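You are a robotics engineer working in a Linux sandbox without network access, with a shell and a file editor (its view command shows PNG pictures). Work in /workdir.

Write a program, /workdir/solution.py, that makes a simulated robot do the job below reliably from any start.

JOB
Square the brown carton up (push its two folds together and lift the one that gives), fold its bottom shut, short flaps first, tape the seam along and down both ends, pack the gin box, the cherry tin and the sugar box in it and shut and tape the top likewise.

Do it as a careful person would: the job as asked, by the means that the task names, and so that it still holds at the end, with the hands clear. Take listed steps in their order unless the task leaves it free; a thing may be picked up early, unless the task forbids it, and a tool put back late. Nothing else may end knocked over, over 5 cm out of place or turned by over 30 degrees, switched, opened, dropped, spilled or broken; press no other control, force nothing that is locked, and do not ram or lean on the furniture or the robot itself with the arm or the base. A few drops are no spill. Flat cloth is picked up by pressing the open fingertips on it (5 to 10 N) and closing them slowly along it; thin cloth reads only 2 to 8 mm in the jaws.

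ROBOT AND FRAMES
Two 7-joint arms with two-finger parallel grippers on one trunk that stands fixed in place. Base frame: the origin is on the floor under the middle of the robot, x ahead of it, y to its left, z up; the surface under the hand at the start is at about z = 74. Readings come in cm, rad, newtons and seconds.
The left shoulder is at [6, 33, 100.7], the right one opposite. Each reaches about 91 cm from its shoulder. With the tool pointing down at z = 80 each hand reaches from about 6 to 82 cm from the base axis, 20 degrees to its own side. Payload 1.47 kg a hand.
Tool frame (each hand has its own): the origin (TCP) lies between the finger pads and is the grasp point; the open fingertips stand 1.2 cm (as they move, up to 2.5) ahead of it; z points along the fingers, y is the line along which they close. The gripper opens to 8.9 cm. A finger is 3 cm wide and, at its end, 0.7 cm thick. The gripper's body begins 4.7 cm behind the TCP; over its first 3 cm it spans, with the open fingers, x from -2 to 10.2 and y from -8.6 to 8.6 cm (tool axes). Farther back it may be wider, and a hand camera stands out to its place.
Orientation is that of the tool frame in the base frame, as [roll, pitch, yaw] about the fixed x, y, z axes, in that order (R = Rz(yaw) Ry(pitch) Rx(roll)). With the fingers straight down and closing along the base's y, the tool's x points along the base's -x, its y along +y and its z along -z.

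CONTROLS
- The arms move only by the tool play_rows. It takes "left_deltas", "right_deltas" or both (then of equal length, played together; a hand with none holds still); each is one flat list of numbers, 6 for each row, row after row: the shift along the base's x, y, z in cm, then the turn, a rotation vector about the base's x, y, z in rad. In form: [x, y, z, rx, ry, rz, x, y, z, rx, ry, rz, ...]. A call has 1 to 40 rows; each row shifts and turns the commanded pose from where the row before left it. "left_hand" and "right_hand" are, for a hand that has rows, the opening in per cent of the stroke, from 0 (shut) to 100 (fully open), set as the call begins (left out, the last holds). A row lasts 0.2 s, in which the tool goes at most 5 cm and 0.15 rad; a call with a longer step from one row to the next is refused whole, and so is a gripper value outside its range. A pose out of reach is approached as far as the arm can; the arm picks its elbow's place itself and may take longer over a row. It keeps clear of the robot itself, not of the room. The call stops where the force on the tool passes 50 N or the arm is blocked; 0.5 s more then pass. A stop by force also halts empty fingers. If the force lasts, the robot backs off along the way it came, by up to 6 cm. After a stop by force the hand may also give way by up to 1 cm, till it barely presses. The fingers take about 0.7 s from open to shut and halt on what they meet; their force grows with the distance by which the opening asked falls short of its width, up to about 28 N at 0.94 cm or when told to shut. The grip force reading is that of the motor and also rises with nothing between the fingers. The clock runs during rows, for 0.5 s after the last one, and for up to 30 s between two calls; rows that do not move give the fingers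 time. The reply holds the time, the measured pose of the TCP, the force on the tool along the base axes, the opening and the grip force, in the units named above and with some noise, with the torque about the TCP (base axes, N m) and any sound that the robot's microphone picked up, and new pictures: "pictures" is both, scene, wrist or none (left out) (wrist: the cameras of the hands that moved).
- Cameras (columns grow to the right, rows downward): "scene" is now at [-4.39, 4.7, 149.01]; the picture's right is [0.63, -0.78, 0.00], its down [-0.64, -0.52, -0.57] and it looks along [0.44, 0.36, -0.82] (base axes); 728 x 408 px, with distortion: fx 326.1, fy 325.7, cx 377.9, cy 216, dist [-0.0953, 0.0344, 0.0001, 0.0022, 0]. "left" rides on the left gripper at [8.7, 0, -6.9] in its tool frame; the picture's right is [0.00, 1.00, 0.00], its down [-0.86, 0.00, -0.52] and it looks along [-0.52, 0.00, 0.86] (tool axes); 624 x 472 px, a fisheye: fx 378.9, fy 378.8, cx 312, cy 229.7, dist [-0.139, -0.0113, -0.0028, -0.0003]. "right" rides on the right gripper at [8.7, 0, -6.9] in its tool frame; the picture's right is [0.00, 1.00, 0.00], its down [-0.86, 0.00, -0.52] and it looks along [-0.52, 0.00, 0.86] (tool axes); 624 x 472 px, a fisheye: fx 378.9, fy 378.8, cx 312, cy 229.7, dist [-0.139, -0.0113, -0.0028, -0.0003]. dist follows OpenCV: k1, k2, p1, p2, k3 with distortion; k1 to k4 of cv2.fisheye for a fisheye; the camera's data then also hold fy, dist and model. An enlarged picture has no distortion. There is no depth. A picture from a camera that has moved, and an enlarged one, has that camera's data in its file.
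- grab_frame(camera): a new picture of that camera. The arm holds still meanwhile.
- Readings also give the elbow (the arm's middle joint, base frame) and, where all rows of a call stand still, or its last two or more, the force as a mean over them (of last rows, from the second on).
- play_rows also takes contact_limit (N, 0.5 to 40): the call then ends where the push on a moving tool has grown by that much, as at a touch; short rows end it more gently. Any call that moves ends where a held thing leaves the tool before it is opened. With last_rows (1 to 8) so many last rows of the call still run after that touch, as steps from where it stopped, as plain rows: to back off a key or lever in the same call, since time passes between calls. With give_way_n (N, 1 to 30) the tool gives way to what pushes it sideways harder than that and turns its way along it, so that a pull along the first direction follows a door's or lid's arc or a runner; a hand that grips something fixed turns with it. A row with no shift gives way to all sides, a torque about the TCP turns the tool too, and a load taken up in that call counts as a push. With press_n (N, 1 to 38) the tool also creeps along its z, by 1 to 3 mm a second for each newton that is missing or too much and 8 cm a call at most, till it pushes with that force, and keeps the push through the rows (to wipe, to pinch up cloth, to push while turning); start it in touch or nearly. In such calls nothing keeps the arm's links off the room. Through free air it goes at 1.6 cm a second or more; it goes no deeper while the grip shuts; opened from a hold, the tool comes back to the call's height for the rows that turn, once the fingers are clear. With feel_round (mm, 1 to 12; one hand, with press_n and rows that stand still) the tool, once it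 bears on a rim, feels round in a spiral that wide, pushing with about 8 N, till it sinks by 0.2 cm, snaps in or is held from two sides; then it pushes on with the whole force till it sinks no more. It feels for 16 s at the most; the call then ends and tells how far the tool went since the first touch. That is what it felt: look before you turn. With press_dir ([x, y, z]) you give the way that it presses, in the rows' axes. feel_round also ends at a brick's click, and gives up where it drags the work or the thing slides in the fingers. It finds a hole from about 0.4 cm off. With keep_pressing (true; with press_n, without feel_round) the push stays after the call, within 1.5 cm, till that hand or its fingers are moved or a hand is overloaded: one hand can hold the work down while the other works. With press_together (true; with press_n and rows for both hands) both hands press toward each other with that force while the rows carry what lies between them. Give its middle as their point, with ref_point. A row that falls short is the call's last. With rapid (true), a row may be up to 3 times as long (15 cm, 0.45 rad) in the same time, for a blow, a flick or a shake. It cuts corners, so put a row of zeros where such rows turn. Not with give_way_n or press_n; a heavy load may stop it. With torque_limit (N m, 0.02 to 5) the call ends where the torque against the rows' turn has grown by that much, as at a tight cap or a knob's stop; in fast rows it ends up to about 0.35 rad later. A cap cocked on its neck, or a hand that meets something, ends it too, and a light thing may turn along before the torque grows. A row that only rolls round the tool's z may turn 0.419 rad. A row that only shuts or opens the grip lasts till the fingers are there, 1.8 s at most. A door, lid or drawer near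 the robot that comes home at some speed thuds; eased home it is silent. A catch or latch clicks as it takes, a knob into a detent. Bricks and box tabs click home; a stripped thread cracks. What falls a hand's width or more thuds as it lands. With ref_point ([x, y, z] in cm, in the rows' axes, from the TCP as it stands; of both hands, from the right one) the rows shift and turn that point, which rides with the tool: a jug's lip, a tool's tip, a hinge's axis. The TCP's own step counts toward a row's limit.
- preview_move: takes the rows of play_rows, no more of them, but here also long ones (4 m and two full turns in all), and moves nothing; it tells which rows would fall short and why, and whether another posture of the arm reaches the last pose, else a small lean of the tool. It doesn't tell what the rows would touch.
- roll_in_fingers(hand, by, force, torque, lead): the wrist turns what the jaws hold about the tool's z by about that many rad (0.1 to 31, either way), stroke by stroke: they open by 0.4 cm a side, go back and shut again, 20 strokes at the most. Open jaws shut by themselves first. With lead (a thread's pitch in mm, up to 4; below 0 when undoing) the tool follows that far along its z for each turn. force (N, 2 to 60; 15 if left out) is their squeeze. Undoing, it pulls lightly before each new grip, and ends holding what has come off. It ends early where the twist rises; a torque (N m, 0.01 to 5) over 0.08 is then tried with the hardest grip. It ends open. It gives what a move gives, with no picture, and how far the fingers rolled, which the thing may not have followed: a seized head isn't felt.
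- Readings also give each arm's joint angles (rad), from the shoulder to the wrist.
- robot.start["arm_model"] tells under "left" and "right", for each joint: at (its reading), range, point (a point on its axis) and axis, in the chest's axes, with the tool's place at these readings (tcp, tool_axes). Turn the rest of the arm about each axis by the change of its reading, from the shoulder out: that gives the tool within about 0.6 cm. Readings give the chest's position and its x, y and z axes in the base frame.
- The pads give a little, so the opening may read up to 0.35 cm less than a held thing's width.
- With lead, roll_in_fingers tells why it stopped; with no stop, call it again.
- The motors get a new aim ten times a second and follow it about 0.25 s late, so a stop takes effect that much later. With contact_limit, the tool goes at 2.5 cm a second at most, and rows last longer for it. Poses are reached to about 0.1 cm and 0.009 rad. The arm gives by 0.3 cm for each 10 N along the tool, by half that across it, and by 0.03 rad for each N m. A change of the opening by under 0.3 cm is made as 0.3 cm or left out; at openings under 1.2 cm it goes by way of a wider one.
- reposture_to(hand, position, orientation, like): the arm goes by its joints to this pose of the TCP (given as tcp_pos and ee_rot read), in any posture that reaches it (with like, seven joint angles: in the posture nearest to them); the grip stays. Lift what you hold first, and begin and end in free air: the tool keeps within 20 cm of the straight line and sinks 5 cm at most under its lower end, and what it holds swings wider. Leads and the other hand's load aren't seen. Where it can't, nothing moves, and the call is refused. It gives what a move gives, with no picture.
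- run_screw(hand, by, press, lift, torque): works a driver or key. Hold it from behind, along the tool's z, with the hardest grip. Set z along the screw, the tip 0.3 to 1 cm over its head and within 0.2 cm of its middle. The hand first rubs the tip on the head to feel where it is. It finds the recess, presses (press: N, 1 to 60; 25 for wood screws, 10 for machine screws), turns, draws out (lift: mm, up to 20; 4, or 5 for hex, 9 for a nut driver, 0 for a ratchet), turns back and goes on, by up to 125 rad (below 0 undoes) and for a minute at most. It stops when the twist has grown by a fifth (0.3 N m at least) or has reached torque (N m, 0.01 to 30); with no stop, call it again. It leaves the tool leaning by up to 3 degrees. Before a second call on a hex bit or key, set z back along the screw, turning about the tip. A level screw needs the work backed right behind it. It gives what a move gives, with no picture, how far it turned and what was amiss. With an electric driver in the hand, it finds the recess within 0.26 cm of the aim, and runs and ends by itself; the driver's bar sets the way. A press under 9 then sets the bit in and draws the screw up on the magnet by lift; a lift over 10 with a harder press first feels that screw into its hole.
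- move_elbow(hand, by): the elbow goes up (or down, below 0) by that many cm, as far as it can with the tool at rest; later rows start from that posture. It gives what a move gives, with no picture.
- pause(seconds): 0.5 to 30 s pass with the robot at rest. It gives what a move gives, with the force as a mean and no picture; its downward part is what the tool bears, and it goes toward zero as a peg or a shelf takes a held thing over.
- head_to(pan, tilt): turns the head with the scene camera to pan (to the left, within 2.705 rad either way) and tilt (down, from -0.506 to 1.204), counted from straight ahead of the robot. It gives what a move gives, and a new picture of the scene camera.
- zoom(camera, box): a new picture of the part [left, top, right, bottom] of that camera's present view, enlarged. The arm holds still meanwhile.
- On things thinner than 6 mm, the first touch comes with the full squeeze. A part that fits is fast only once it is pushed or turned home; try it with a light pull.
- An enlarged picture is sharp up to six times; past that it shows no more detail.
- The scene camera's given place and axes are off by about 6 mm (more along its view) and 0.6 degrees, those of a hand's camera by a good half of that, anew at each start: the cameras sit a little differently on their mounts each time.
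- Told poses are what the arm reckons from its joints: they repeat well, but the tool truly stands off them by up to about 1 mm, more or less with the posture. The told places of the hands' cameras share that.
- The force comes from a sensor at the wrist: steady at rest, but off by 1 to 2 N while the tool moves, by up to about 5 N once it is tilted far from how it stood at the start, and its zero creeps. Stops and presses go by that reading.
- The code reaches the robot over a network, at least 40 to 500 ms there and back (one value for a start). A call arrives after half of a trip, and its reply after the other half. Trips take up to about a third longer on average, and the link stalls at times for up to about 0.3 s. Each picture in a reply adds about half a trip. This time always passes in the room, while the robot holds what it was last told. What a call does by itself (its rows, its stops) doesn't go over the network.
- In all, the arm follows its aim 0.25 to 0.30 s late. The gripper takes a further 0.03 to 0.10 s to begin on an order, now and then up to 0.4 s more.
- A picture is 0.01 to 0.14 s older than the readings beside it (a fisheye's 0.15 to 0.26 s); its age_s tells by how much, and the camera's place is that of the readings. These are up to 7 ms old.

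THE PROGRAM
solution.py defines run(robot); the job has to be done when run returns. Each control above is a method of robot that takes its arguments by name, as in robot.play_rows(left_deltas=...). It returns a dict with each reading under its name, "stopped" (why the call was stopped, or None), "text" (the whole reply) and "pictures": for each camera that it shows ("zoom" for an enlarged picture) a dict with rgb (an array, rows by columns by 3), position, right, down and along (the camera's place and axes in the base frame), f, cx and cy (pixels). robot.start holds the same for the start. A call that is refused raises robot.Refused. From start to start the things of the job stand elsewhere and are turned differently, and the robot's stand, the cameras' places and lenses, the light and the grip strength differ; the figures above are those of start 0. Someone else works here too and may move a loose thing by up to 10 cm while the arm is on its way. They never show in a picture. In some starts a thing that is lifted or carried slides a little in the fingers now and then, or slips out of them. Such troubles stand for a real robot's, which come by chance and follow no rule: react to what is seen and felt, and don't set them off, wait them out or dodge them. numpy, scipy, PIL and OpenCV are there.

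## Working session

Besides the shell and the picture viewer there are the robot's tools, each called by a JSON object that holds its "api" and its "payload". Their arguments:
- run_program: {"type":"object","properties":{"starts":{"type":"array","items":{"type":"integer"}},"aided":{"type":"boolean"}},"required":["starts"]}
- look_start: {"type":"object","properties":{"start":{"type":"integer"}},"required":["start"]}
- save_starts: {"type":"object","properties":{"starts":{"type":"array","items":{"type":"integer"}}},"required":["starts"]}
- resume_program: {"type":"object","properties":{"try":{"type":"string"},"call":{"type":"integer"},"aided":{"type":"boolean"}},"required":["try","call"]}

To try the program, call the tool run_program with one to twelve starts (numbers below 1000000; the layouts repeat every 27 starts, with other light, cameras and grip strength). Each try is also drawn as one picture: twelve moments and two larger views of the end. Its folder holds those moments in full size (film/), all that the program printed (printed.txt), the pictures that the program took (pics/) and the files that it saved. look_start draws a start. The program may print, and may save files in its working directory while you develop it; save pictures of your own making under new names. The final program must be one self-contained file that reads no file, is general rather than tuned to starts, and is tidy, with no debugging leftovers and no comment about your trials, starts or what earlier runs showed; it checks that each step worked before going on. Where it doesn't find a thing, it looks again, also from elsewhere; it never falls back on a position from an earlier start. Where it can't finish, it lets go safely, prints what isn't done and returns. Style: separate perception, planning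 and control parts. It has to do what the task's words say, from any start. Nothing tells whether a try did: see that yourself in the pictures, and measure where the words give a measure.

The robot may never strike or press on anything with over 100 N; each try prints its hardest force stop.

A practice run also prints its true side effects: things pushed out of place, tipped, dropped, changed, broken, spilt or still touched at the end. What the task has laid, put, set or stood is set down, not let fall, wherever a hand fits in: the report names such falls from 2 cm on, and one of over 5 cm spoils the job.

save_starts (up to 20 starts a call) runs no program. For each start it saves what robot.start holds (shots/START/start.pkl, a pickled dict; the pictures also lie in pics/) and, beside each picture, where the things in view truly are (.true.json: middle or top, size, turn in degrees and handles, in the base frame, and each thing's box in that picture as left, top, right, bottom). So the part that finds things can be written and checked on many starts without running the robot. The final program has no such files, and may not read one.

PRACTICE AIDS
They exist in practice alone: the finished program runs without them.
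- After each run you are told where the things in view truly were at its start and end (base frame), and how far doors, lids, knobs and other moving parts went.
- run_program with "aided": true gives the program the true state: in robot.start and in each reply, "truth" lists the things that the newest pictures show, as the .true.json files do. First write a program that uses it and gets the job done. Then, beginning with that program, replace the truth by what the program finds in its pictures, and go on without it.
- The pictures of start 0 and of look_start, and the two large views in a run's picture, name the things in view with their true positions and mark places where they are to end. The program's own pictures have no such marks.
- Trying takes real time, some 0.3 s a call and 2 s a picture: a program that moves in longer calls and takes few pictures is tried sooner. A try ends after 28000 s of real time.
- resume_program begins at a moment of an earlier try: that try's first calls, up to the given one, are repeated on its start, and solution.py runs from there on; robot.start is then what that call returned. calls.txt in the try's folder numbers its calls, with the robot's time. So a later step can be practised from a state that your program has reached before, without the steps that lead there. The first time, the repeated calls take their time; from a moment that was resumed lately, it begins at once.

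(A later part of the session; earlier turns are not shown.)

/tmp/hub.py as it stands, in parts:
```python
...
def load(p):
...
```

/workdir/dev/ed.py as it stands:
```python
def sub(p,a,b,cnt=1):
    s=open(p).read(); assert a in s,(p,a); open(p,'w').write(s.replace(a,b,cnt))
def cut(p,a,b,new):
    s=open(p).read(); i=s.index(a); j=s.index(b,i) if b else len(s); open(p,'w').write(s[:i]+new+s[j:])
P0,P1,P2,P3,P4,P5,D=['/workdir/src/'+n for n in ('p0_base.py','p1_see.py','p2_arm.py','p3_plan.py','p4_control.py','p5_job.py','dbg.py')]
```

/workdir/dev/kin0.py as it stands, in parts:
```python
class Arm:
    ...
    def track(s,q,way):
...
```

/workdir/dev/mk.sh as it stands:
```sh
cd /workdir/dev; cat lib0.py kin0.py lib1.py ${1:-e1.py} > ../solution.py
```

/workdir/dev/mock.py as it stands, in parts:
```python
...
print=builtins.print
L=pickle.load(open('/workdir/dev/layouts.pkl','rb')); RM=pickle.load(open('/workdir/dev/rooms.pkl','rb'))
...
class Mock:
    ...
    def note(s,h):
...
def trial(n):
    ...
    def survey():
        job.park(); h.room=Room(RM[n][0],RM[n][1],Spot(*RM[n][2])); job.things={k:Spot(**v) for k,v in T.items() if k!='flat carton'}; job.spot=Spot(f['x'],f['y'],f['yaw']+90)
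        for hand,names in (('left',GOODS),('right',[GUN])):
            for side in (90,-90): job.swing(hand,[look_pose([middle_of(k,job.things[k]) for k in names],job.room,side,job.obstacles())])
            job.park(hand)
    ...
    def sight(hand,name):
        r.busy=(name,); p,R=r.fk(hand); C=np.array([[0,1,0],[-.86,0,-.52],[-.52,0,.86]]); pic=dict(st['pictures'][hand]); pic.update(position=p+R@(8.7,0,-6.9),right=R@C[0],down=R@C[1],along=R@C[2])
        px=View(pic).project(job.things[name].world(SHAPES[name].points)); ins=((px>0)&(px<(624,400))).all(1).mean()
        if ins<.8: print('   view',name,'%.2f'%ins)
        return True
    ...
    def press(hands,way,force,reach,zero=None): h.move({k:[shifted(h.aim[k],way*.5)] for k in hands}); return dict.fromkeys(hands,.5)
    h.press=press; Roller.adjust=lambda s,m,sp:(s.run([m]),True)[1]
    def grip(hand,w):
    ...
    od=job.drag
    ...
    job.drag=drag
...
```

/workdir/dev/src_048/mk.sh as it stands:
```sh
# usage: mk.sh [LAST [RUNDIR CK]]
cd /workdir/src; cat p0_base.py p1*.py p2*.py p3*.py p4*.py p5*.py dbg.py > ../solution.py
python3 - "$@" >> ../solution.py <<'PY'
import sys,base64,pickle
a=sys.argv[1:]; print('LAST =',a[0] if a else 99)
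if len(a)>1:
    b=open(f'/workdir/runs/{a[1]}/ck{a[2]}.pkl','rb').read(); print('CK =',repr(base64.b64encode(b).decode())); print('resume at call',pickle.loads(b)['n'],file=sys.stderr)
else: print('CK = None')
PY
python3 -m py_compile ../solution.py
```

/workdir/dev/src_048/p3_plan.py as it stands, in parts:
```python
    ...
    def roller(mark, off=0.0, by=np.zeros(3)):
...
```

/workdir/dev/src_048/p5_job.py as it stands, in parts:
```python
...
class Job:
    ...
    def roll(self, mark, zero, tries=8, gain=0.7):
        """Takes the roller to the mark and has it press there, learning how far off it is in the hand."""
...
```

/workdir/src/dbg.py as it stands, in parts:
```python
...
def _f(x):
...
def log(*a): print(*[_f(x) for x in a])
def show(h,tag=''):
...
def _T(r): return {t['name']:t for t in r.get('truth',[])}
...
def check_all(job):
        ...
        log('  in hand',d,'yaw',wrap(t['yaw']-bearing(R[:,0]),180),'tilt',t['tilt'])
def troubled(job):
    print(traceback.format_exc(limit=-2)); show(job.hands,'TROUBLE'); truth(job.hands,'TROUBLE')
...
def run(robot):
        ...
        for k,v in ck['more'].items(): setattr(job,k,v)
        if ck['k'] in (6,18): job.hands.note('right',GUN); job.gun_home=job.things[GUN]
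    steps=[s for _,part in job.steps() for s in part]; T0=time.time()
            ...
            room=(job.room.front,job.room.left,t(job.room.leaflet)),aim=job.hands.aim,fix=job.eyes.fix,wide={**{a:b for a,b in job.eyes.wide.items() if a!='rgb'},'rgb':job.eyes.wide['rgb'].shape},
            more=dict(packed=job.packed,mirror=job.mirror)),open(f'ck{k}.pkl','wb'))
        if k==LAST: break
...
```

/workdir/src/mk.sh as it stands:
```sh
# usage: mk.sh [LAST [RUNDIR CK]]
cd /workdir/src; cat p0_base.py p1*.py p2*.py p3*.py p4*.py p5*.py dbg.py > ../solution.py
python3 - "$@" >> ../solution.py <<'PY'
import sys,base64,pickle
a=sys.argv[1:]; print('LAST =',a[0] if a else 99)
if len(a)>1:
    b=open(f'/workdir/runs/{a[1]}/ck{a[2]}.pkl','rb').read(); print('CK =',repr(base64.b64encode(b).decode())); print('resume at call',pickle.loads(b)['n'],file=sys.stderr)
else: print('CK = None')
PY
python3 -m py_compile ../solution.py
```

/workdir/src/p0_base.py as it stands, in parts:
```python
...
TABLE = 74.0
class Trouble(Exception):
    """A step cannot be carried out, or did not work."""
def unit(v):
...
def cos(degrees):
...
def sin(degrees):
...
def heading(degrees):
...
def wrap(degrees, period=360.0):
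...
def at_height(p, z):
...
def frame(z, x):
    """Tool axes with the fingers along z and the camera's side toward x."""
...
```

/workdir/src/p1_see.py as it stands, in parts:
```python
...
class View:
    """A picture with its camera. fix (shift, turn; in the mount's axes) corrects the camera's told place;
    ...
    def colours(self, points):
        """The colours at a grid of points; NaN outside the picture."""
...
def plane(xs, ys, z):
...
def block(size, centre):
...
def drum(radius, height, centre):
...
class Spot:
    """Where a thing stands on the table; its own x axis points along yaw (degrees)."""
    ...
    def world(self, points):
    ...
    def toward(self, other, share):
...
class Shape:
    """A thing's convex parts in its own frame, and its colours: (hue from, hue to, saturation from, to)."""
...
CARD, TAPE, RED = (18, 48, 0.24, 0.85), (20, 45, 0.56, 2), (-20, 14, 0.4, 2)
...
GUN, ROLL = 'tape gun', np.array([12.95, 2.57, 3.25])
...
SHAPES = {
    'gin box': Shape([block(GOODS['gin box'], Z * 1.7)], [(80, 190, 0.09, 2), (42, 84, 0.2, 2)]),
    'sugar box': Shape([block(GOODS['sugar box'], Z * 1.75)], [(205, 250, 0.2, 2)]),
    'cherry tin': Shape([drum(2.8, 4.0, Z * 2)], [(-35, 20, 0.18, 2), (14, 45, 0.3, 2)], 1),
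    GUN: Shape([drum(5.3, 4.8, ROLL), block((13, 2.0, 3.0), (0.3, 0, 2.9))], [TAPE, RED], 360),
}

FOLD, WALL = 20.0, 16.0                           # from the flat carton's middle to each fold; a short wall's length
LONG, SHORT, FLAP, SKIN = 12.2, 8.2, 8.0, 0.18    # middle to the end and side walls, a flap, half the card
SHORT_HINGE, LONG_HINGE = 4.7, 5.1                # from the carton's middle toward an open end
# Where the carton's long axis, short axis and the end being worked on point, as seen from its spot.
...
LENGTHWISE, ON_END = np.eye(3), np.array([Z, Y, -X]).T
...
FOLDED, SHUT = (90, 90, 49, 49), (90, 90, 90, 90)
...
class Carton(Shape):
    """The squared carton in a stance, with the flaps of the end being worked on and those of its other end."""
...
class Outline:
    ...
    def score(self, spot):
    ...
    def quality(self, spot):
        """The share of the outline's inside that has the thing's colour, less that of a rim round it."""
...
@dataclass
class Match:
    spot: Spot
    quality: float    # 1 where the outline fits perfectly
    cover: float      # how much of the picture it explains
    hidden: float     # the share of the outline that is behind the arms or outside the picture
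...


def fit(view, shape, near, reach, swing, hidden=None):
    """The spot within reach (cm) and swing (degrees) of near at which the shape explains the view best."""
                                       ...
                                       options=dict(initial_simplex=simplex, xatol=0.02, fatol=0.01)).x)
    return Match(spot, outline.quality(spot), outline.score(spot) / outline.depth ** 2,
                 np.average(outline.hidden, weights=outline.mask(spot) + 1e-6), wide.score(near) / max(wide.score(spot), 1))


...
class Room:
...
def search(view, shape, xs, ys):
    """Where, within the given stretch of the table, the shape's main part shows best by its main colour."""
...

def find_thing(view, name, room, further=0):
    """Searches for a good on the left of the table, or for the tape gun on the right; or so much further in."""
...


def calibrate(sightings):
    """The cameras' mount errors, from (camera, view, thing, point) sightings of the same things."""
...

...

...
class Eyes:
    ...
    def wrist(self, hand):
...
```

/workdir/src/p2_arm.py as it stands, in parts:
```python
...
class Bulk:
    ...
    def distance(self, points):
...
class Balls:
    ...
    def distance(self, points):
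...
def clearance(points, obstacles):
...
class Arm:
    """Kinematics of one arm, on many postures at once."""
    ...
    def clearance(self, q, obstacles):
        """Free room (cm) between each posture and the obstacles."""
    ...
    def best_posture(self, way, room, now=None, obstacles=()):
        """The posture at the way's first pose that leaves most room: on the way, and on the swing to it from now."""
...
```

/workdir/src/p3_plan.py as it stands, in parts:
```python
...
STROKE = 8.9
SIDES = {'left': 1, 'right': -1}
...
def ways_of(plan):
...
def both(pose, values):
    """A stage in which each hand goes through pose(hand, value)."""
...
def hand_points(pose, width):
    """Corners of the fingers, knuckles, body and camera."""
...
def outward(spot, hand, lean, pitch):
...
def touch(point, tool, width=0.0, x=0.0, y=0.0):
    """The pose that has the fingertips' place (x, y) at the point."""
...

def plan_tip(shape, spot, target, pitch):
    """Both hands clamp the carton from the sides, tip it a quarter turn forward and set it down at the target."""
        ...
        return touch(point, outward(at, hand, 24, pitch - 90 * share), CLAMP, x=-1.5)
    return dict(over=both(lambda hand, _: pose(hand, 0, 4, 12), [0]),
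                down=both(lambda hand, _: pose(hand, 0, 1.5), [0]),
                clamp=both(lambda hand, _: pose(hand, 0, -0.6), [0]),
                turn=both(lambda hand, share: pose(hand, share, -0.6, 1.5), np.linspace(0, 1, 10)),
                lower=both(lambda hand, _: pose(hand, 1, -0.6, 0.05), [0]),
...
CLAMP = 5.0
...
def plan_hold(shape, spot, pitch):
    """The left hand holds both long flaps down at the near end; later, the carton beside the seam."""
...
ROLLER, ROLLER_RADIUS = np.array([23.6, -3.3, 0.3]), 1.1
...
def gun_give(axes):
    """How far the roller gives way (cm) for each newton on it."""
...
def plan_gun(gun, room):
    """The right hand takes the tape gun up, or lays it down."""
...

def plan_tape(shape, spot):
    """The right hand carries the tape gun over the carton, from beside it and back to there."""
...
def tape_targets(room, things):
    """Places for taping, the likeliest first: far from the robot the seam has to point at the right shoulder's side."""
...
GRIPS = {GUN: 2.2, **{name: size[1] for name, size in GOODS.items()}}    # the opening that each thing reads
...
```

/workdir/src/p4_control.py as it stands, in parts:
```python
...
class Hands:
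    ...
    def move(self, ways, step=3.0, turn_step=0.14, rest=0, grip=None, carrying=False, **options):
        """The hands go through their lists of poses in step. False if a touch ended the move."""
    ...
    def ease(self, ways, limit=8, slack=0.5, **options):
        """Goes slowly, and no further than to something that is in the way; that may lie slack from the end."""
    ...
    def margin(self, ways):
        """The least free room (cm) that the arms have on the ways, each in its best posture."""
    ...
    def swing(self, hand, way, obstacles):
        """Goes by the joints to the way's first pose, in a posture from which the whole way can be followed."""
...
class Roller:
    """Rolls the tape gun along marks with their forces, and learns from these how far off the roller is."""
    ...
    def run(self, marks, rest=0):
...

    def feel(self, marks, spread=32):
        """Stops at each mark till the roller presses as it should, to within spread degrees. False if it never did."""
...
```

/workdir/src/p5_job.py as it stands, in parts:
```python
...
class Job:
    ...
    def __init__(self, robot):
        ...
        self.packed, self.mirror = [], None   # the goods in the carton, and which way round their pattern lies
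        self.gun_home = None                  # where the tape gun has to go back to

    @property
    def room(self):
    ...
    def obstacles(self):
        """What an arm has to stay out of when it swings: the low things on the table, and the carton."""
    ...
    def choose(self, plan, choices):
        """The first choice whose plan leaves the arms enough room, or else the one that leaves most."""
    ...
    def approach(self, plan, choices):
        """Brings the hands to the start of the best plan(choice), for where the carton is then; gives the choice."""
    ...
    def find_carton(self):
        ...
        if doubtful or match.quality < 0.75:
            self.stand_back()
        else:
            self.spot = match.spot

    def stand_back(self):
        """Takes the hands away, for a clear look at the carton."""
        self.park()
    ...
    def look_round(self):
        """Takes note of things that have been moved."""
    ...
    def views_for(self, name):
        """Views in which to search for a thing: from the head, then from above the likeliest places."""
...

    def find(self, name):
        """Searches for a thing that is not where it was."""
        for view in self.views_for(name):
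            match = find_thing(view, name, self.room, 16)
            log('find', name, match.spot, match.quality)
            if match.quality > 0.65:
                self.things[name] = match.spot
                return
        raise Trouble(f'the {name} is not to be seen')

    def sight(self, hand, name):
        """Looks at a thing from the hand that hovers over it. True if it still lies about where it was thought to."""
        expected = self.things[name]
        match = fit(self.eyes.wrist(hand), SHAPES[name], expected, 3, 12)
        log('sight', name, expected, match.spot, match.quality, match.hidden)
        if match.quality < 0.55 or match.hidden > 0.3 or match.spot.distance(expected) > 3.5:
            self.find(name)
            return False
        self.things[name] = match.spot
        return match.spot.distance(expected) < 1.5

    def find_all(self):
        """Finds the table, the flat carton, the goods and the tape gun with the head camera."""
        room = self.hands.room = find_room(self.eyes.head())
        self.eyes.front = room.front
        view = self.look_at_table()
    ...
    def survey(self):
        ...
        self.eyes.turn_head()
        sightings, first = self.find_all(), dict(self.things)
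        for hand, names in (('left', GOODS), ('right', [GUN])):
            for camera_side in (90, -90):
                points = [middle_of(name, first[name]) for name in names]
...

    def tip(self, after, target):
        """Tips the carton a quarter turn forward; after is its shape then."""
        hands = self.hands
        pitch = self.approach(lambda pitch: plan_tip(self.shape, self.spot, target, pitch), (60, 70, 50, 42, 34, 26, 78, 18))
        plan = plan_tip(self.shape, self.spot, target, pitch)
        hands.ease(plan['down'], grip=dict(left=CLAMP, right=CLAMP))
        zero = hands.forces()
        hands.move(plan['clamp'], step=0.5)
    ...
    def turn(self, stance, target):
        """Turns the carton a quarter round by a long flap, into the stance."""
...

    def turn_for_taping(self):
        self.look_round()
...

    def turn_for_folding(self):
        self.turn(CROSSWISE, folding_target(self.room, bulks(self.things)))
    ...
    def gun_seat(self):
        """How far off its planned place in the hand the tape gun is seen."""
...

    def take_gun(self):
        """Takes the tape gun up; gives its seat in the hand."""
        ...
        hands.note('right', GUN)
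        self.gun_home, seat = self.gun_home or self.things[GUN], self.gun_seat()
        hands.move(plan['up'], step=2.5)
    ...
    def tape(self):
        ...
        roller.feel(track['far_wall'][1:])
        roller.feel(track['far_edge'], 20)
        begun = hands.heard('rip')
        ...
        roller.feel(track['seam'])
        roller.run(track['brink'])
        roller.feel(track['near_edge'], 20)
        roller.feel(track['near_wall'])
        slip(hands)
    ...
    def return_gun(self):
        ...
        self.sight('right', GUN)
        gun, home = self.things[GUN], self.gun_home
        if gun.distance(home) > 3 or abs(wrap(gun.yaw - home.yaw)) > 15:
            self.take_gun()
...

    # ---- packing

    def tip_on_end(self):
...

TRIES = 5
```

```bash
cd /workdir; python3 - <<'E'
exec(open('/workdir/dev/ed.py').read())
cut(P4,"    def feel(self, marks, spread=32):",None,'''    def feel(self, marks):
        """Stops at each mark till the roller presses as it should. False if it never did at one of them."""
        return all([any(self.adjust(mark) for _ in range(8)) for mark in marks])

    def adjust(self, mark):
        self.run([mark], rest=3)
        force = self.force(mark.axes)
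        lack = mark.force - force @ mark.normal
        on_edge = abs(force @ np.cross(mark.normal, mark.axes[:, 2])) > 3
        off = 0.4 if on_edge else -0.7 * lack * (mark.normal @ gun_give(mark.axes) @ mark.normal)
        self.error = np.clip(self.error + mark.normal * off, -1.8, 1.8)
        return not on_edge and -0.4 * mark.force < lack < 0.15 * mark.force

    def climb(self, marks):
        """Goes up round an edge; there the direction of the force tells how high the roller is."""
        for mark in marks:
            for _ in range(4):
                self.run([mark], rest=3)
                force = self.force(mark.axes)
                too_high = ROLLER_RADIUS * (unit(force) - mark.normal)[2] if np.linalg.norm(force) > 2.5 else 0.4
                self.error[2] -= 0.7 * too_high
                if abs(too_high) < 0.25:
                    break

''')
cut(P3,"                brink=[","                cut=[",'''                near_edge=[mark(0.6 - end, 0, 105, 50, 5), mark(-0.15 - end, 0.6, 110, 50, 4.5),
                           mark(-0.1 - end, 0.75, 135, 50, 4.5), mark(-0.6 - end, 0.4, 180, 50, 0), mark(-0.3 - end, 1.2, 180, 50, 0)],
                near_wall=[mark(-end, depth, 180, 50, 5) for depth in (1.2, 2.4, 3.7, tail)],
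''')
sub(P5,"roller.feel(track['far_edge'], 20)","roller.climb(track['far_edge'])")
sub(P5,"        roller.run(track['brink'])\n        roller.feel(track['near_edge'], 20)\n","        roller.run(track['near_edge'])\n")
sub('/workdir/dev/mock.py',"Roller.adjust=lambda s,m,sp:","Roller.climb=Roller.run; Roller.adjust=lambda s,m:")
E
awk '/^== 10/{f=1} f' runs/058_start18/log.txt | grep -v '^ *File\|^    ' | cut -c1-170 | sed -n 1,16p; grep '^room' runs/058_start{18,23,24}/log.txt | cut -c1-90;  grep -v '^  roll' runs/058_start23/log.txt | awk '/^== 6/{f=1} f'  | grep -v '^ *File\|^    ' | cut -c1-330 | sed -n 1,28p
```

```text
== 10 pack gin box call 236 t 403.9
carton (45.3 16.9 0.1) -> (45.3 16.9 0.0) q0.89 h0.00 k1.00 err 0.48 -0.07 z79.2 yaw -0.7
grasp gin box None
drag gin box (58.7 54.0 2.2) (58.8 49.0 2.2)
choose [ -5.28  -5.28  -5.28 -15.36   3.05]
sight gin box (58.7 54.0 2.2) (59.0 54.0 3.2) 0.54 0.0
find gin box (58.7 54.0 2.0) 0.86
grasp gin box None
drag gin box (58.7 54.0 2.0) (58.8 49.0 2.0)
choose [ -5.31  -5.31  -5.31 -15.38   3.05]
sight gin box (58.7 54.0 2.0) (59.0 53.9 3.0) 0.53 0.0
find gin box (58.7 54.0 2.0) 0.85
grasp gin box None
drag gin box (58.7 54.0 2.0) (58.8 49.0 2.0)
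choose [ -5.24  -5.24  -5.24 -15.33   3.06]
sight gin box (58.7 54.0 2.0) (58.9 54.1 3.4) 0.52 0.0
runs/058_start18/log.txt:room 18.75 59.0 (66.2 16.5 1.0) fix [-0.16 -0.09  0.48 -0.   -0. 
runs/058_start23/log.txt:room 37.5 51.25 (81.9 20.8 -3.0) fix [ 0.36 -0.08  0.16  0.01  0.
runs/058_start24/log.txt:room 32.75 51.25 (82.8 9.1 0.0) fix [ 0.25 -0.12  0.45  0.    0.0
== 6 tape call 105 t 187.9
carton (50.5 6.0 0.2) -> (50.7 6.2 1.2) q0.90 h0.00 k0.99 err 0.28 0.20 z87.1 yaw 2.2
sight tape gun (55.7 -21.5 -6.2) (55.8 -21.9 -5.6) 0.88 0.04
weights [ 0.3  0.1 -3.9] [-0.1  0.  -3.9] [ 0.64  0.29 -0.62  1.33  0.96  1.48  1.49]
  slip h [ 0.1   0.01 -0.1 ] about v -0.8 about w -0.0
choose [6.]
carton (50.7 6.2 1.2) -> (50.8 6.2 0.8) q0.97 h0.25 k1.00 err 0.39 0.16 z87.1 yaw 1.8
held t 236.8 | l [40.36, 5.93, 95.09] F[-3.1, 0.6, 10.9] w4.07 | r [61.43, -8.17, 118.51] F[-0.1, 0.1, -4.1] w2.2
  #  bB=90 bW=92 fB=90 fT=2 lB=90 lW=88 | ([50.3, -2.3, 87.1], 1.0, 90)
seat [-0.23 -0.04 -0.27] [ 0.28 -0.1   0.1 ]
aside t 271.1 | l [49.24, 13.04, 94.76] F[-4.3, 1.2, 9.0] w0.0 | r [55.89, 6.6, 113.0] F[1.0, 0.2, 3.8] w2.2
  #  bB=90 bW=92 fB=90 lB=90 lW=88 rB=90 rW=88 | ([50.3, -2.3, 87.1], 1.0, 90)
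  slip h [ 0.09 -0.07 -0.12] about v -0.7 about w 0.9
  slip h [-0.08 -0.14 -0.85] about v 6.2 about w 1.4
Beginning a step anew: the tape was not cut.
Traceback (most recent call last):
<run_path>.Trouble: the tape was not cut

TROUBLE t 362.4 | l [49.18, 13.05, 102.95] F[-0.5, 0.5, -1.1] w0.0 | r [38.29, -8.74, 116.55] F[0.3, -0.2, -4.2] w2.2
  # TROUBLE bB=90 bW=92 fB=90 lB=90 lW=88 rW=88 | ([53.7, -1.9, 87.1], 8.0, 90)
  slip h [-0.24  0.13 -1.12] about v 9.0 about w -0.6
laid t 386.2 | l [23.03, 32.02, 115.99] F[-0.5, 0.2, -0.9] w2.02 | r [60.24, -22.48, 76.92] F[0.2, -0.6, -1.1] w2.2
carton (50.7 6.2 1.2) -> (53.0 6.4 7.8) q0.92 h0.00 k0.83 err 0.24 0.14 z87.1 yaw 1.5
sight tape gun (55.8 -21.9 -5.6) (56.2 -22.3 -4.9) 0.89 0.04
preview right hand would fall short: row 3, 4 (row 3: the arm is stretched; short by 6.9 cm and 0.0 rad; another posture of the arm reaches the last pose)
The gun has to swing [ 0.12 -0.05  0.02  2.32 -1.03  0.19  1.18]
swing right -21.24 [ 0.61 -0.35 -0.25  2.27  1.16  0.6   0.58] 1
Beginning a step anew: the right arm has no posture for its next move.
```

```bash
cd /workdir; grep -v '^  roll' runs/058_start24/log.txt | awk '/^== 18/{f=1} f'  | grep -v '^ *File\|^    \|^Traceb\|^<run\|^$\|  #\|tape contrast\|held t\|aside t' | cut -c1-260 | tail -42 | head -34; ls runs/058_start18/pics | sed -n '/^24[0-9]/p' | head
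```

```text
seat [-0.35  0.01 -0.07] [-0.05 -0.05  0.  ]
  slip h [ 0.16 -0.04 -0.1 ] about v -0.1 about w 0.3
  slip h [-0.07 -0.14 -0.76] about v 5.7 about w 1.3
carton (50.3 5.5 1.4) -> (52.9 5.8 5.2) q0.96 h0.00 k0.85 err 0.25 -0.10 z79.2 yaw 0.3
Beginning a step anew: the strip is not all there.
TROUBLE t 1186.2 | l [23.03, 32.01, 116.03] F[-0.3, 0.3, 0.5] w0.0 | r [38.15, -9.59, 109.37] F[-0.2, -0.4, -4.3] w2.2
  slip h [-0.14 -0.02 -0.78] about v 6.1 about w -0.2
laid t 1210.4 | l [23.05, 31.99, 116.03] F[-0.3, 0.0, 0.3] w2.0 | r [54.2, -22.36, 76.88] F[0.4, -0.8, -0.4] w2.2
carton (52.9 5.8 5.2) -> (52.9 5.8 5.1) q0.96 h0.00 k1.00 
sight tape gun (49.7 -21.4 -11.1) (50.2 -21.5 -11.3) 0.92 0.04
weights [ 0.2 -0.4 -4. ] [ 0.3 -0.5 -4.2] [ 0.26  0.39 -0.14  1.33  0.85  1.36  1.4 ]
  slip h [ 0.1   0.05 -0.12] about v -0.4 about w -0.3
choose [4.8]
carton (52.9 5.8 5.1) -> (53.0 5.9 6.0) q0.97 h0.34 k0.99 err 0.39 0.10 z79.2 yaw 1.0
seat [-0.39 -0.06  0.01] [-0.1   0.03 -0.03]
  slip h [ 0.06  0.03 -0.16] about v 0.1 about w 0.0
  slip h [-0.27 -0.08 -0.89] about v 6.9 about w 1.1
Beginning a step anew: the tape was not cut.
TROUBLE t 1414.6 | l [51.01, 12.36, 95.16] F[-0.1, -0.3, 0.6] w0.0 | r [41.63, -9.85, 109.22] F[0.1, -0.1, -4.5] w2.2
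  slip h [-0.26 -0.02 -0.89] about v 6.8 about w 0.2
laid t 1439.8 | l [23.03, 32.0, 116.0] F[-0.2, -0.3, 0.8] w2.0 | r [54.08, -22.25, 76.89] F[1.3, 0.1, -0.4] w2.2
The posture was refused right [ 2.59 -0.72 -1.88  2.4   1.19 -1.13 -0.91] [-0.04 -0.94  0.01  2.18  0.01  1.9  -0.29]
carton (52.9 5.8 5.1) -> (55.6 6.3 9.5) q0.96 h0.00 k0.83 
sight tape gun (49.7 -21.4 -11.1) (50.0 -21.5 -10.2) 0.92 0.05
preview right hand would fall short: row 2, 3, 4, 5, 6, 7 (row 2: the arm is stretched; short by 6.4 cm and 0.332 rad; another posture of the arm reaches the last pose)
The gun has to swing [ 0.64  0.04 -0.06  2.13  2.13 -0.59 -1.63]
swing right -21.41 [ 0.04 -0.16  0.22  2.25  1.46  0.74  0.26] 1
Beginning a step anew: the right arm has no posture for its next move.
TROUBLE t 1470.1 | l [23.04, 32.0, 116.0] F[-0.3, -0.5, 0.6] w2.0 | r [54.25, -22.22, 98.62] F[0.4, -0.3, -4.3] w2.2
  slip h [ 0.12 -0.01 -0.11] about v -0.9 about w -0.4
laid t 1498.7 | l [23.03, 32.0, 116.0] F[0.0, -0.3, 0.8] w2.0 | r [54.02, -22.17, 76.89] F[-0.2, -0.5, -1.4] w2.2
carton (55.6 6.3 9.5) -> (55.6 6.3 9.4) q0.96 h0.00 k1.00 
sight tape gun (49.7 -21.4 -11.1) (50.1 -21.3 -11.5) 0.92 0.04
preview right hand would fall short: row 2, 3, 4, 5, 6, 7 (row 2: the arm is stretched; short by 6.4 cm and 0.332 rad; another posture of the arm reaches the last pose)
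243_right.json
243_right.png
244_zoom.json
244_zoom.png
```

```bash
cd /workdir; ls runs/058_start18/pics | grep left.png | tail -3; f=$(ls runs/058_start18/pics/*left.png | tail -1); python3 dev/mont.py /workdir/pics/a.png 1 520 $f; grep -h '^sight' runs/05[78]*/log.txt | awk '{print $(NF-1), $2}' | sort -n | awk '$1<0.8' | uniq -c | tr '\n' ';'
```

```text
488_left.png
493_left.png
498_left.png
      1 0.0 cherry;      8 0.0 tape;      1 0.5 gin;      5 0.51 gin;     10 0.52 gin;     14 0.53 gin;      9 0.54 gin;      1 0.55 gin;      1 0.7 sugar;      1 0.72 gin;      1 0.75 sugar;      2 0.76 tape;      1 0.77 cherry;      2 0.77 tape;
```

View /workdir/pics/a.png

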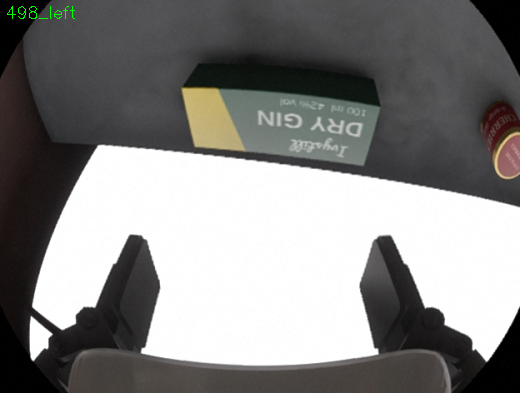

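```bash
cd /workdir; python3 - <<'E'
exec(open('/workdir/dev/ed.py').read())
sub(P5,"if match.quality < 0.55 or match.hidden > 0.3 or match.spot.distance(expected) > 3.5:\n            self.find(name)\n            return False\n        self.things[name] = match.spot\n        return match.spot.distance(expected) < 1.5",
"off = match.spot.distance(expected)\n        if match.quality < 0.3 + 0.1 * off or match.hidden > 0.3 or off > 3.5:\n            self.find(name)\n            return False\n        self.things[name] = match.spot\n        return off < 1.5")
cut(P3,"def plan_tip(","    return dict(over=both(lambda hand, _: pose(hand, 0, 4, 12)",'''def plan_tip(shape, spot, target, pitch, angle):
    """Both hands clamp the carton from the sides, tip it forward by the angle and set it down at the target."""
    def pose(hand, share, gap_to_wall, lift=0.0):
        at = spot.toward(target, share)
        points = (shape.points - Z * shape.height) @ turn(Y, angle * share).T
        point = at.world((0, SIDES[hand] * (shape.half[1] + SKIN + gap_to_wall), lift - points[:, 2].min()))
        return touch(point, outward(at, hand, 24, pitch - angle * share), CLAMP, x=-1.5)
''')
sub(P3,"pose(hand, share, -0.6, 1.5), np","pose(hand, share, -0.6, 1.5 if angle else 0.3), np")
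cut(P5,"    def tip(self","        hands.ease(plan['down'], grip=dict(left=CLAMP",'''    def tip(self, after, target):
        """Sets the carton down at the target; tipped a quarter turn forward if after, its shape then, is another."""
        hands = self.hands
        angle, pitches = (0, (0, 12, 24)) if after is self.shape else (90, (60, 70, 50, 42, 34, 26, 78, 18))
        pitch = self.approach(lambda pitch: plan_tip(self.shape, self.spot, target, pitch, angle), pitches)
        plan = plan_tip(self.shape, self.spot, target, pitch, angle)
''')
cut(P5,"    def turn_for_taping(self):","    def turn_for_folding",'''    def taping_place(self):
        self.look_round()
        shut = Carton(LENGTHWISE, SHUT, self.shape.other_flaps)

        def plan_for(spot):
            return {**plan_tape(shut, spot), 'hold': ways_of(plan_hold(shut, spot, 18))}
        return self.choose(plan_for, tape_targets(self.room, self.things))

    def turn_for_taping(self):
        self.turn(LENGTHWISE, self.taping_place())

''')
sub(P5,"""        self.stand_back()
        seat = self.take_gun()
""","""        self.stand_back()
        if hands.margin(ways_of(plan_tape(self.shape, self.spot))) < -2:
            self.tip(self.shape, self.taping_place())
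            self.stand_back()
        seat = self.take_gun()
""")
sub(P5,"TRIES = 5","TRIES = 7")
E
for f in runs/05[2-8]*/log.txt; do awk -v f=$f '/^== /{s=$2} /right hand\): the held thing left the tool; the commanded pose is now the measured one$/ && /^STOP/{getline a; sub(/.*\| r /,"",a); if (a ~ /w[01]\./ || a ~ /w2\./) {if(s==6||s==7||s==18||s==19){p=a; want=1}}} want && /^(find|sight) tape/{ if($1=="find"||$(NF-1)>0.6){print f,s,substr(p,1,26),$0; want=0}} END{if(want) print f,s,substr(p,1,26),"-"}' $f; done | cut -c6-150; ls -d runs/05[2-8]* | wc -l
```

```text
052_start19/log.txt 6 [57.43, -19.9, 103.16] F[0 sight tape gun (55.8 -22.7 -10.8) (57.4 -21.2 4.7) 0.91
055_start11/log.txt 18 [30.52, 5.13, 93.98] F[-1. sight tape gun (51.2 -18.4 -15.1) (29.1 -11.8 46.9) 0.0
057_start0/log.txt 18 [47.63, -10.18, 101.97] F[ find tape gun (48.5 4.8 2.4) 0.0
057_start4/log.txt 7 [56.5, -20.38, 101.8] F[-0 find tape gun (51.4 7.3 -9.5) 0.5
058_start24/log.txt 6 [53.49, -22.34, 92.13] F[0 sight tape gun (49.2 -21.4 -10.7) (46.7 -24.4 -6.6) 0.85 0.06
058_start24/log.txt 6 [51.07, -25.05, 97.49] F[0 sight tape gun (46.7 -24.5 -6.8) (42.3 -23.8 -12.1) 0.77 0.08
058_start24/log.txt 18 [54.07, -22.16, 98.62] F[0 -
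058_start26/log.txt 18 [51.98, -23.04, 88.04] F[0 sight tape gun (47.5 -22.9 -2.2) (46.1 -23.7 -18.8) 0.77 0.07
35
```

```bash
cd /workdir; python3 dev/mont.py /workdir/pics/a.png 2 480 runs/057_start0/pics/630_zoom.png runs/057_start0/pics/633_right.png runs/057_start4/pics/263_zoom.png runs/057_start4/pics/266_right.png; grep -n 'held thing left' runs/057_start4/calls.txt runs/057_start0/calls.txt | cut -c1-200 | head; grep -n 'thud' runs/057_start{0,4}/log.txt runs/058_start24/log.txt
```

```text
runs/057_start0/log.txt:222:SOUND 390 heard: thud
runs/057_start0/log.txt:299:SOUND 524 heard: thud
runs/057_start4/log.txt:92:SOUND 186 heard: thud
runs/058_start24/log.txt:551:SOUND 859 heard: thud
```

View /workdir/pics/a.png

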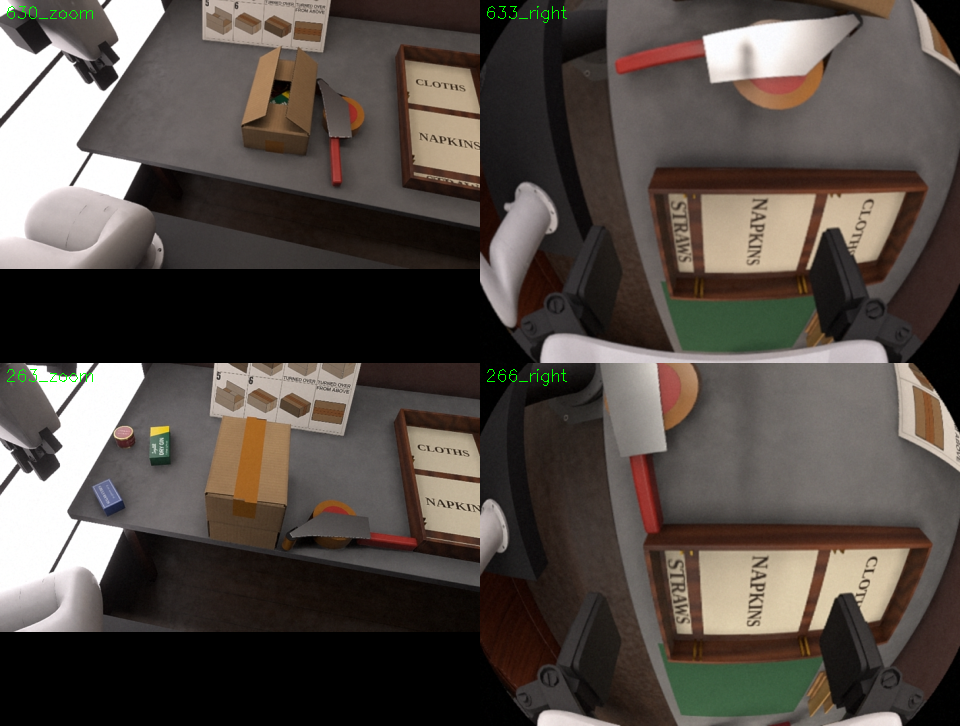

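```bash
cd /workdir; python3 - <<'E'
exec(open('/workdir/dev/ed.py').read())
sub(P1,"""(0.3, 0, 2.9))], [TAPE, RED], 360),
}
""","""(0.3, 0, 2.9))], [TAPE, RED], 360),
}
# The tape gun on its wrong side: its steel plate then hides all but the handle and a segment of the roll.
UPTURNED = Shape([np.array([p for p in drum(5.3, 4.8, (12.95, -2.57, 2.4)) if p[1] < -3.3]),
                  block((11.6, 2.0, 3.0), (-0.4, 0, 2.8))], [TAPE, RED], 360)
""")
sub(P1,"class Match:\n    spot: Spot\n","class Match:\n    shape: Shape\n    spot: Spot\n")
sub(P1,"return Match(spot, outline.quality(spot), outline.score(spot) / outline.depth ** 2,\n","return Match(shape, spot, outline.quality(spot), outline.score(spot) / outline.depth ** 2,\n")
cut(P1,"def find_thing(","def calibrate(",'''def search_handle(view, room):
    """The middle and the line of the reddest bar on the table."""
    xs, ys = np.arange(room.front - 12, room.front + 55, 0.5), np.arange(room.left - 100, room.left - 20, 0.5)
    red = np.nan_to_num(view.colours(plane(xs, ys, TABLE + 3)) / view.grey) @ (1, -2, 1)
    offsets, yaws, sums = plane(*[np.arange(-7, 7.1, 0.5)] * 2, 0), range(0, 180, 10), []
    for yaw in yaws:
        along, across = np.abs(offsets @ heading(yaw)), np.abs(offsets @ heading(yaw + 90))
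        bar, sides = (along < 5.5) & (across < 1), (along < 5.5) & (across > 2.3) & (across < 3.5)
        sums.append(cv2.filter2D(red, -1, bar / bar.sum() - sides / sides.sum()))
    k, i, j = np.unravel_index(np.argmax(sums), np.shape(sums))
    return Spot(xs[i], ys[j], yaws[k])


def find_thing(view, name, room, further=0):
    """Searches for the tape gun, which may lie any way round; or for a good, on the left or so much further in."""
    if name == GUN:
        bar = search_handle(view, room)
        return max((fit(view, shape, Spot(bar.x, bar.y, wrap(bar.yaw + half_turn)), 3, 10)
                    for shape in (SHAPES[GUN], UPTURNED) for half_turn in (0, 180)), key=lambda match: match.cover)
    near = search(view, SHAPES[name], (room.front, room.front + 50), (room.left - 42 - further, room.left))
    return fit(view, SHAPES[name], near, 6, 90)


''')
sub(P3,"def plan_tape(",'''def gun_layout(home, room):
    """A place near the tape gun's own from where the hand can reach out to its nose."""
    return Spot(min(home.x, max(room.front + 2, 48), room.back - 33), home.y - 1, home.yaw / 2)


def plan_lay_out(gun, upturned, target, camera, turns, length=28.0):
    """The right hand lifts the tape gun by the end of its handle, so that it swings down to hang by that length.
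    It turns it, sets its nose on the table and draws it back till it lies right side up at the target."""
    def pose(place, yaw, pitch=0.0):
        return place, turn(target.across, -pitch) @ frame(-Z, heading(yaw))
    end, first = gun.world((-3.5, 0, 2.8)), gun.yaw + camera
    last = first + wrap(target.yaw + camera + 180 * upturned - first) + 360 * turns
    high, nose = at_height(end, TABLE + length + 5), target.world((length - 3.5, 0, length))
    stages = dict(over=[pose(end + Z * 20, first), pose(end + Z * 10, first)], near=[pose(end + Z * 5, first)],
                  down=[pose(end, first)], lift=[pose(high, first)],
                  turn=[pose(high + (at_height(nose, high[2]) - high) * share, first + (last - first) * share, 35 * share)
                        for share in np.linspace(0, 1, 7)[1:]],
                  touch=[pose(nose - Z * 4, last, 35)],
                  lay=[pose(target.world((length * (1 - sin(a)) - 3.5, 0, length * cos(a) + 3 * sin(a) ** 4)), last, 35 - a / 3)
                       for a in range(10, 91, 10)],
                  up=[pose(target.world((-3.5, 0, 14)), last, 5)])
    return {name: dict(right=way) for name, way in stages.items()}


def plan_tape(''')
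cut(P5,"    def find(self, name):","    def find_all(",'''    def find(self, name):
        """Searches for a thing that is not where it was. A tape gun that lies awkwardly is laid out anew."""
        for view in self.views_for(name):
            match = find_thing(view, name, self.room, 16)
            log('find', name, match.spot, match.quality, match.shape is UPTURNED)
            if match.quality > 0.6:
                self.things[name] = match.spot
                if name == GUN and (match.shape is UPTURNED or not self.can_take_gun()):
                    self.lay_gun_out(match.shape)
                return
        raise Trouble(f'the {name} is not to be seen')

    def sight(self, hand, name):
        """Looks at a thing from the hand that hovers over it. True if it still lies about where it was thought to."""
        expected = self.things[name]
        match = fit(self.eyes.wrist(hand), SHAPES[name], expected, 3, 12)
        log('sight', name, expected, match.spot, match.quality, match.hidden)
        off = match.spot.distance(expected)
        if match.quality < (0.65 if name == GUN else 0.3 + 0.1 * off) or match.hidden > 0.3 or off > 3.5:
            self.find(name)
            return False
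        self.things[name] = match.spot
        return off < 1.5

''')
sub(P5,"    def take_gun(self):",'''    def can_take_gun(self):
        """Whether the tape gun lies so that the hand can take it up for work."""
        gun, home = self.things[GUN], self.gun_home or self.things[GUN]
        plan = plan_gun(gun, self.room)
        return (abs(wrap(gun.yaw)) < 45 and gun.y > home.y - 7 and self.hands.margin(ways_of(plan)) > 0
                and clearance(hand_points(plan['down']['right'][0], 5.5), self.obstacles()[1:]) > 0.5)

    def lay_gun_out(self, shape):
        """Lays the tape gun, which has the shape where it lies, right side up with its nose away from the robot."""
        hands, gun = self.hands, self.things[GUN]
        self.gun_home = self.gun_home or self.gun_first
        target = gun_layout(self.gun_home, self.room)
        choice = self.choose(lambda choice: plan_lay_out(gun, shape is UPTURNED, target, *choice),
                             [(camera, turns) for turns in (0, 1, -1) for camera in (0, 180)])
        plan = plan_lay_out(gun, shape is UPTURNED, target, *choice)
        self.swing('right', ways_of(plan)['right'])
        hands.move(plan['over'], grip=dict(right=STROKE))
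        match = fit(self.eyes.wrist('right'), shape, gun, 2, 8)
        log('lay out', gun, match.spot, match.quality, match.hidden, target, choice)
        plan_for = partial(plan_lay_out, match.spot if match.quality > 0.6 else gun, shape is UPTURNED, target, *choice)
        plan = plan_for()
        hands.move(plan['near'], grip=dict(right=4.5), rest=2)
        hands.ease(plan['down'], 5)
        if abs(hands.grip('right', 0) - GRIPS[GUN]) > 0.3:
            hands.grip('right', 4.5)
            raise Trouble('the handle is not between the fingers')
        hands.move(plan['lift'], step=1.5, carrying=True)
        show(hands, 'hangs'); snap(self)
        hands.move(plan['turn'], step=1.5, turn_step=0.08, rest=4, carrying=True)
        show(hands, 'turned'); snap(self)
        hands.move(plan['touch'], contact_limit=3, carrying=True)
        show(hands, 'touch'); snap(self)
        plan = plan_for(hands.aim['right'][0][2] - TABLE + 0.3)
        hands.move(plan['lay'], step=1.2, carrying=True)
        show(hands, 'lies'); snap(self)
        hands.grip('right', 5.5)
        hands.move(plan['up'])
        self.things[GUN] = target

    def take_gun(self):''')
# the gun's home is simply where it was first seen
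sub(P5,"        self.gun_home = self.gun_home or self.gun_first\n","")
sub(P5,"gun, home = self.things[GUN], self.gun_home or self.things[GUN]\n","gun, home = self.things[GUN], self.gun_home\n")
sub(P5,"self.gun_home, seat = self.gun_home or self.things[GUN], self.gun_seat()","seat = self.gun_seat()")
sub(P5,"        self.gun_home = None\n\n    # ---- packing","\n    # ---- packing")
sub(P5,"        self.find_all()\n        check_all(self)","        self.find_all()\n        self.gun_home = self.things[GUN]\n        check_all(self)")
sub(D,"if ck['k'] in (6,18): job.hands.note('right',GUN); job.gun_home=job.things[GUN]","job.gun_home=mk(ck['home']) if 'home' in ck else job.things[GUN]\n        if ck['k'] in (6,18): job.hands.note('right',GUN)")
sub(D,"more=dict(packed","home=t(job.gun_home),more=dict(packed")
sub(D,"def troubled(job):","def snap(job):\n    t=_T(job.eyes.robot.grab_frame(camera='scene')).get('red tape gun'); print('  gun',t and (t['centre'],t['yaw'],t['tilt'],t['handles']))\ndef troubled(job):")
sub('/workdir/dev/mock.py',"job.spot=Spot(f['x'],f['y'],f['yaw']+90)","job.spot=Spot(f['x'],f['y'],f['yaw']+90); job.gun_home=job.things[GUN]")
E
sh src/mk.sh; sed -n 1,14p /tmp/hub.py | cut -c1-220; cat runs/057_start0/pics/630_zoom.json | cut -c1-400; ls runs/057_start0/pics | head -12 | tr '\n' ' '; sed -n '185,189p' runs/057_start4/calls.txt | cut -c1-150;  sed -n '523,526p' runs/057_start0/calls.txt | cut -c1-150
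```

```text
import sys,json,glob; sys.path.insert(0,'/workdir')
from solution import *
from PIL import Image
import builtins; print=builtins.print
def load(p):
    d=json.load(open(p[:-4]+'.json')); d['rgb']=np.array(Image.open(p).convert('RGB')); return d
CAM=np.array([[0,1,0],[-.86,0,-.52],[-.52,0,.86]]).T; CAM[:,1:]/=np.linalg.norm(CAM[:,1])
def toolpose(d):
    A=np.array([d[k] for k in('right','down','along')]).T; R=A@CAM.T; return np.array(d['position'])-R@(8.7,0,-6.9),R
def contrast(v,pose,c,r):
    ring=np.array([[c+heading(a)*rr for a in range(0,360,10)] for rr in (r-.35,r+.35)])
    col=v.colours(pose[0]+(ring-GRASP)@GRASP_AXES@pose[1].T); g=col[...,1]/col[...,0]
    return np.nansum(np.clip(g[1]-g[0],-.15,.15))/36
if __name__=='__main__':
{"position": [-2.46, 1.56, 149.53], "right": [0.1977, -0.9803, 0.0], "down": [-0.7692, -0.1551, -0.62], "along": [0.6077, 0.1225, -0.7846], "f": 475.9, "cx": 405.4, "cy": 148.4, "age_s": 0.09}
000_left.json 000_left.png 000_right.json 000_right.png 000_scene.json 000_scene.png 004_scene.json 004_scene.png 005_scene.json 005_scene.png 006_zoom.json 006_zoom.png 185 304.8 s preview_move
186 308.5 s play_rows
187 308.6 s grab_frame
188 310.6 s play_rows
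189 312.5 s play_rows
523 812.0 s preview_move
524 814.0 s play_rows
525 814.1 s grab_frame
526 816.3 s play_rows
```

```bash
cd /workdir; cat > /tmp/tg.py <<'E'
exec(open('/tmp/hub.py').read().split("if __name__")[0])
import re,time
def room(run):
    l=[l for l in open(run+'/log.txt') if l.startswith('room')][0]; v=[float(x) for x in re.findall(r'-?[\d.]+',l)[:5]]; return Room(v[0],v[1],Spot(*v[2:]))
def t(p):
    r=room(p.split('/pics')[0]); t0=time.time(); m=find_thing(View(load(p),front=r.front),GUN,r); return '%s %.1f %.1f %.0f q%.2f'%('UP' if m.shape is UPTURNED else 'ok',m.spot.x,m.spot.y,m.spot.yaw,m.quality)
for p in 'runs/057_start0/pics/630_zoom.png runs/057_start0/pics/633_right.png runs/057_start4/pics/263_zoom.png runs/057_start4/pics/266_right.png'.split(): print(p,t(p))
print([t(sorted(glob.glob(r+'/pics/*zoom.png'))[0]) for r in sorted(glob.glob('runs/05[78]_*'))])
print([t(sorted(glob.glob(r+'/pics/*zoom.png'))[-1]) for r in ['runs/058_start26']])
E
python3 /tmp/tg.py
cat > /tmp/tl.py <<'E'
import sys,pickle; a=sys.argv[1:]; sys.argv=['x']
exec(open('/workdir/dev/mock.py').read())
rng=np.random.default_rng(0)
for n in (0,4,7,8,18,21,25):
    st=pickle.load(open(f'/workdir/shots/{n}/start.pkl','rb')); arm=Arm(st,'right'); room=Room(RM[n][0],RM[n][1],Spot(*RM[n][2])); home=Spot(**L[n][1][GUN]); T=gun_layout(home,room); o=[]
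    for yaw in (0,90,180,-90):
        g=Spot(*(home.world((12,0,0))-heading(yaw)*12+(-3,3,0))[:2],yaw)
        o.append([round(float(arm.best_posture(ways_of(plan_lay_out(g,True,T,c,t))['right'],room)[0])) for t in (0,1,-1) for c in (0,180)])
    print(n,S._f(home),S._f(T),*o)
E
python3 /tmp/tl.py
```

```text
runs/057_start0/pics/630_zoom.png UP 38.0 -8.2 5 q0.81
runs/057_start0/pics/633_right.png UP 36.6 -7.1 -171 q0.73
runs/057_start4/pics/263_zoom.png UP 43.9 -27.6 91 q0.61
runs/057_start4/pics/266_right.png UP 44.9 -28.1 96 q0.70
['ok 44.7 -14.0 -11 q0.95', 'ok 54.7 -23.1 -2 q0.94', 'ok 59.9 -23.5 -5 q0.93', 'ok 48.8 -23.3 -6 q0.93', 'ok 51.2 -24.1 -2 q0.94', 'ok 61.5 -25.7 14 q0.96', 'ok 50.9 -19.1 -10 q0.91', 'ok 53.3 -29.2 6 q0.95', 'ok 63.0 -19.4 -3 q0.92', 'ok 53.3 -23.6 11 q0.94', 'ok 58.3 -23.7 -17 q0.92', 'ok 66.1 -29.3 6 q0.94', 'ok 48.7 -22.7 3 q0.92', 'ok 38.1 -9.6 -19 q0.93', 'ok 51.3 -22.2 -1 q0.92', 'ok 43.9 -22.0 15 q0.96', 'ok 64.5 -29.0 16 q0.95', 'ok 53.7 -20.4 -6 q0.92', 'ok 48.0 -20.4 -11 q0.92', 'ok 45.4 -22.5 -2 q0.92']
['ok 44.7 -29.1 8 q0.95']
0 (44.7 -14.0 -10.9) (44.7 -15.0 -5.4) [7, -21, -99, -73, -4, 7] [8, 8, -103, -73, -2, -98] [-21, -21, -96, -73, -22, -88] [-3, 7, 7, -73, -107, -98]
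4 (53.4 -23.6 10.4) (47.6 -24.6 5.2) [-1, 6, 3, -21, -104, -93] [5, 8, -106, -86, 3, -93] [-99, -99, -99, -99, -99, -99] [4, 6, 5, -86, -106, -93]
7 (57.5 -28.0 -1.5) (48.0 -29.0 -0.7) [3, 0, -103, -86, 0, 2] [5, 7, -105, -86, 3, -93] [-99, -99, -99, -99, -99, -99] [2, 5, 4, -83, -91, -86]
8 (59.1 -24.5 -9.1) (50.2 -25.5 -4.6) [5, -20, -103, -82, 1, 3] [5, 7, -104, -82, 3, -96] [-99, -99, -99, -99, -99, -99] [-22, -22, -22, -82, -96, -97]
18 (38.2 -9.7 -19.0) (33.4 -10.7 -9.5) [7, -21, -90, -66, -24, 6] [7, 7, -93, -66, -24, -95] [3, 0, -104, -66, -24, -99] [-24, 7, 7, -66, -106, -98]
21 (43.8 -22.0 15.1) (36.0 -23.0 7.5) [0, 4, 5, 0, -96, -99] [5, 5, -103, -83, 1, -98] [-20, -20, -105, -82, -20, -96] [2, 5, 5, -82, -104, -95]
25 (62.0 -24.1 -4.3) (49.2 -25.1 -2.2) [4, 0, -103, -82, 3, 5] [-20, -21, -92, -82, -27, -86] [-99, -99, -99, -99, -99, -99] [-99, -99, -99, -99, -99, -99]
```

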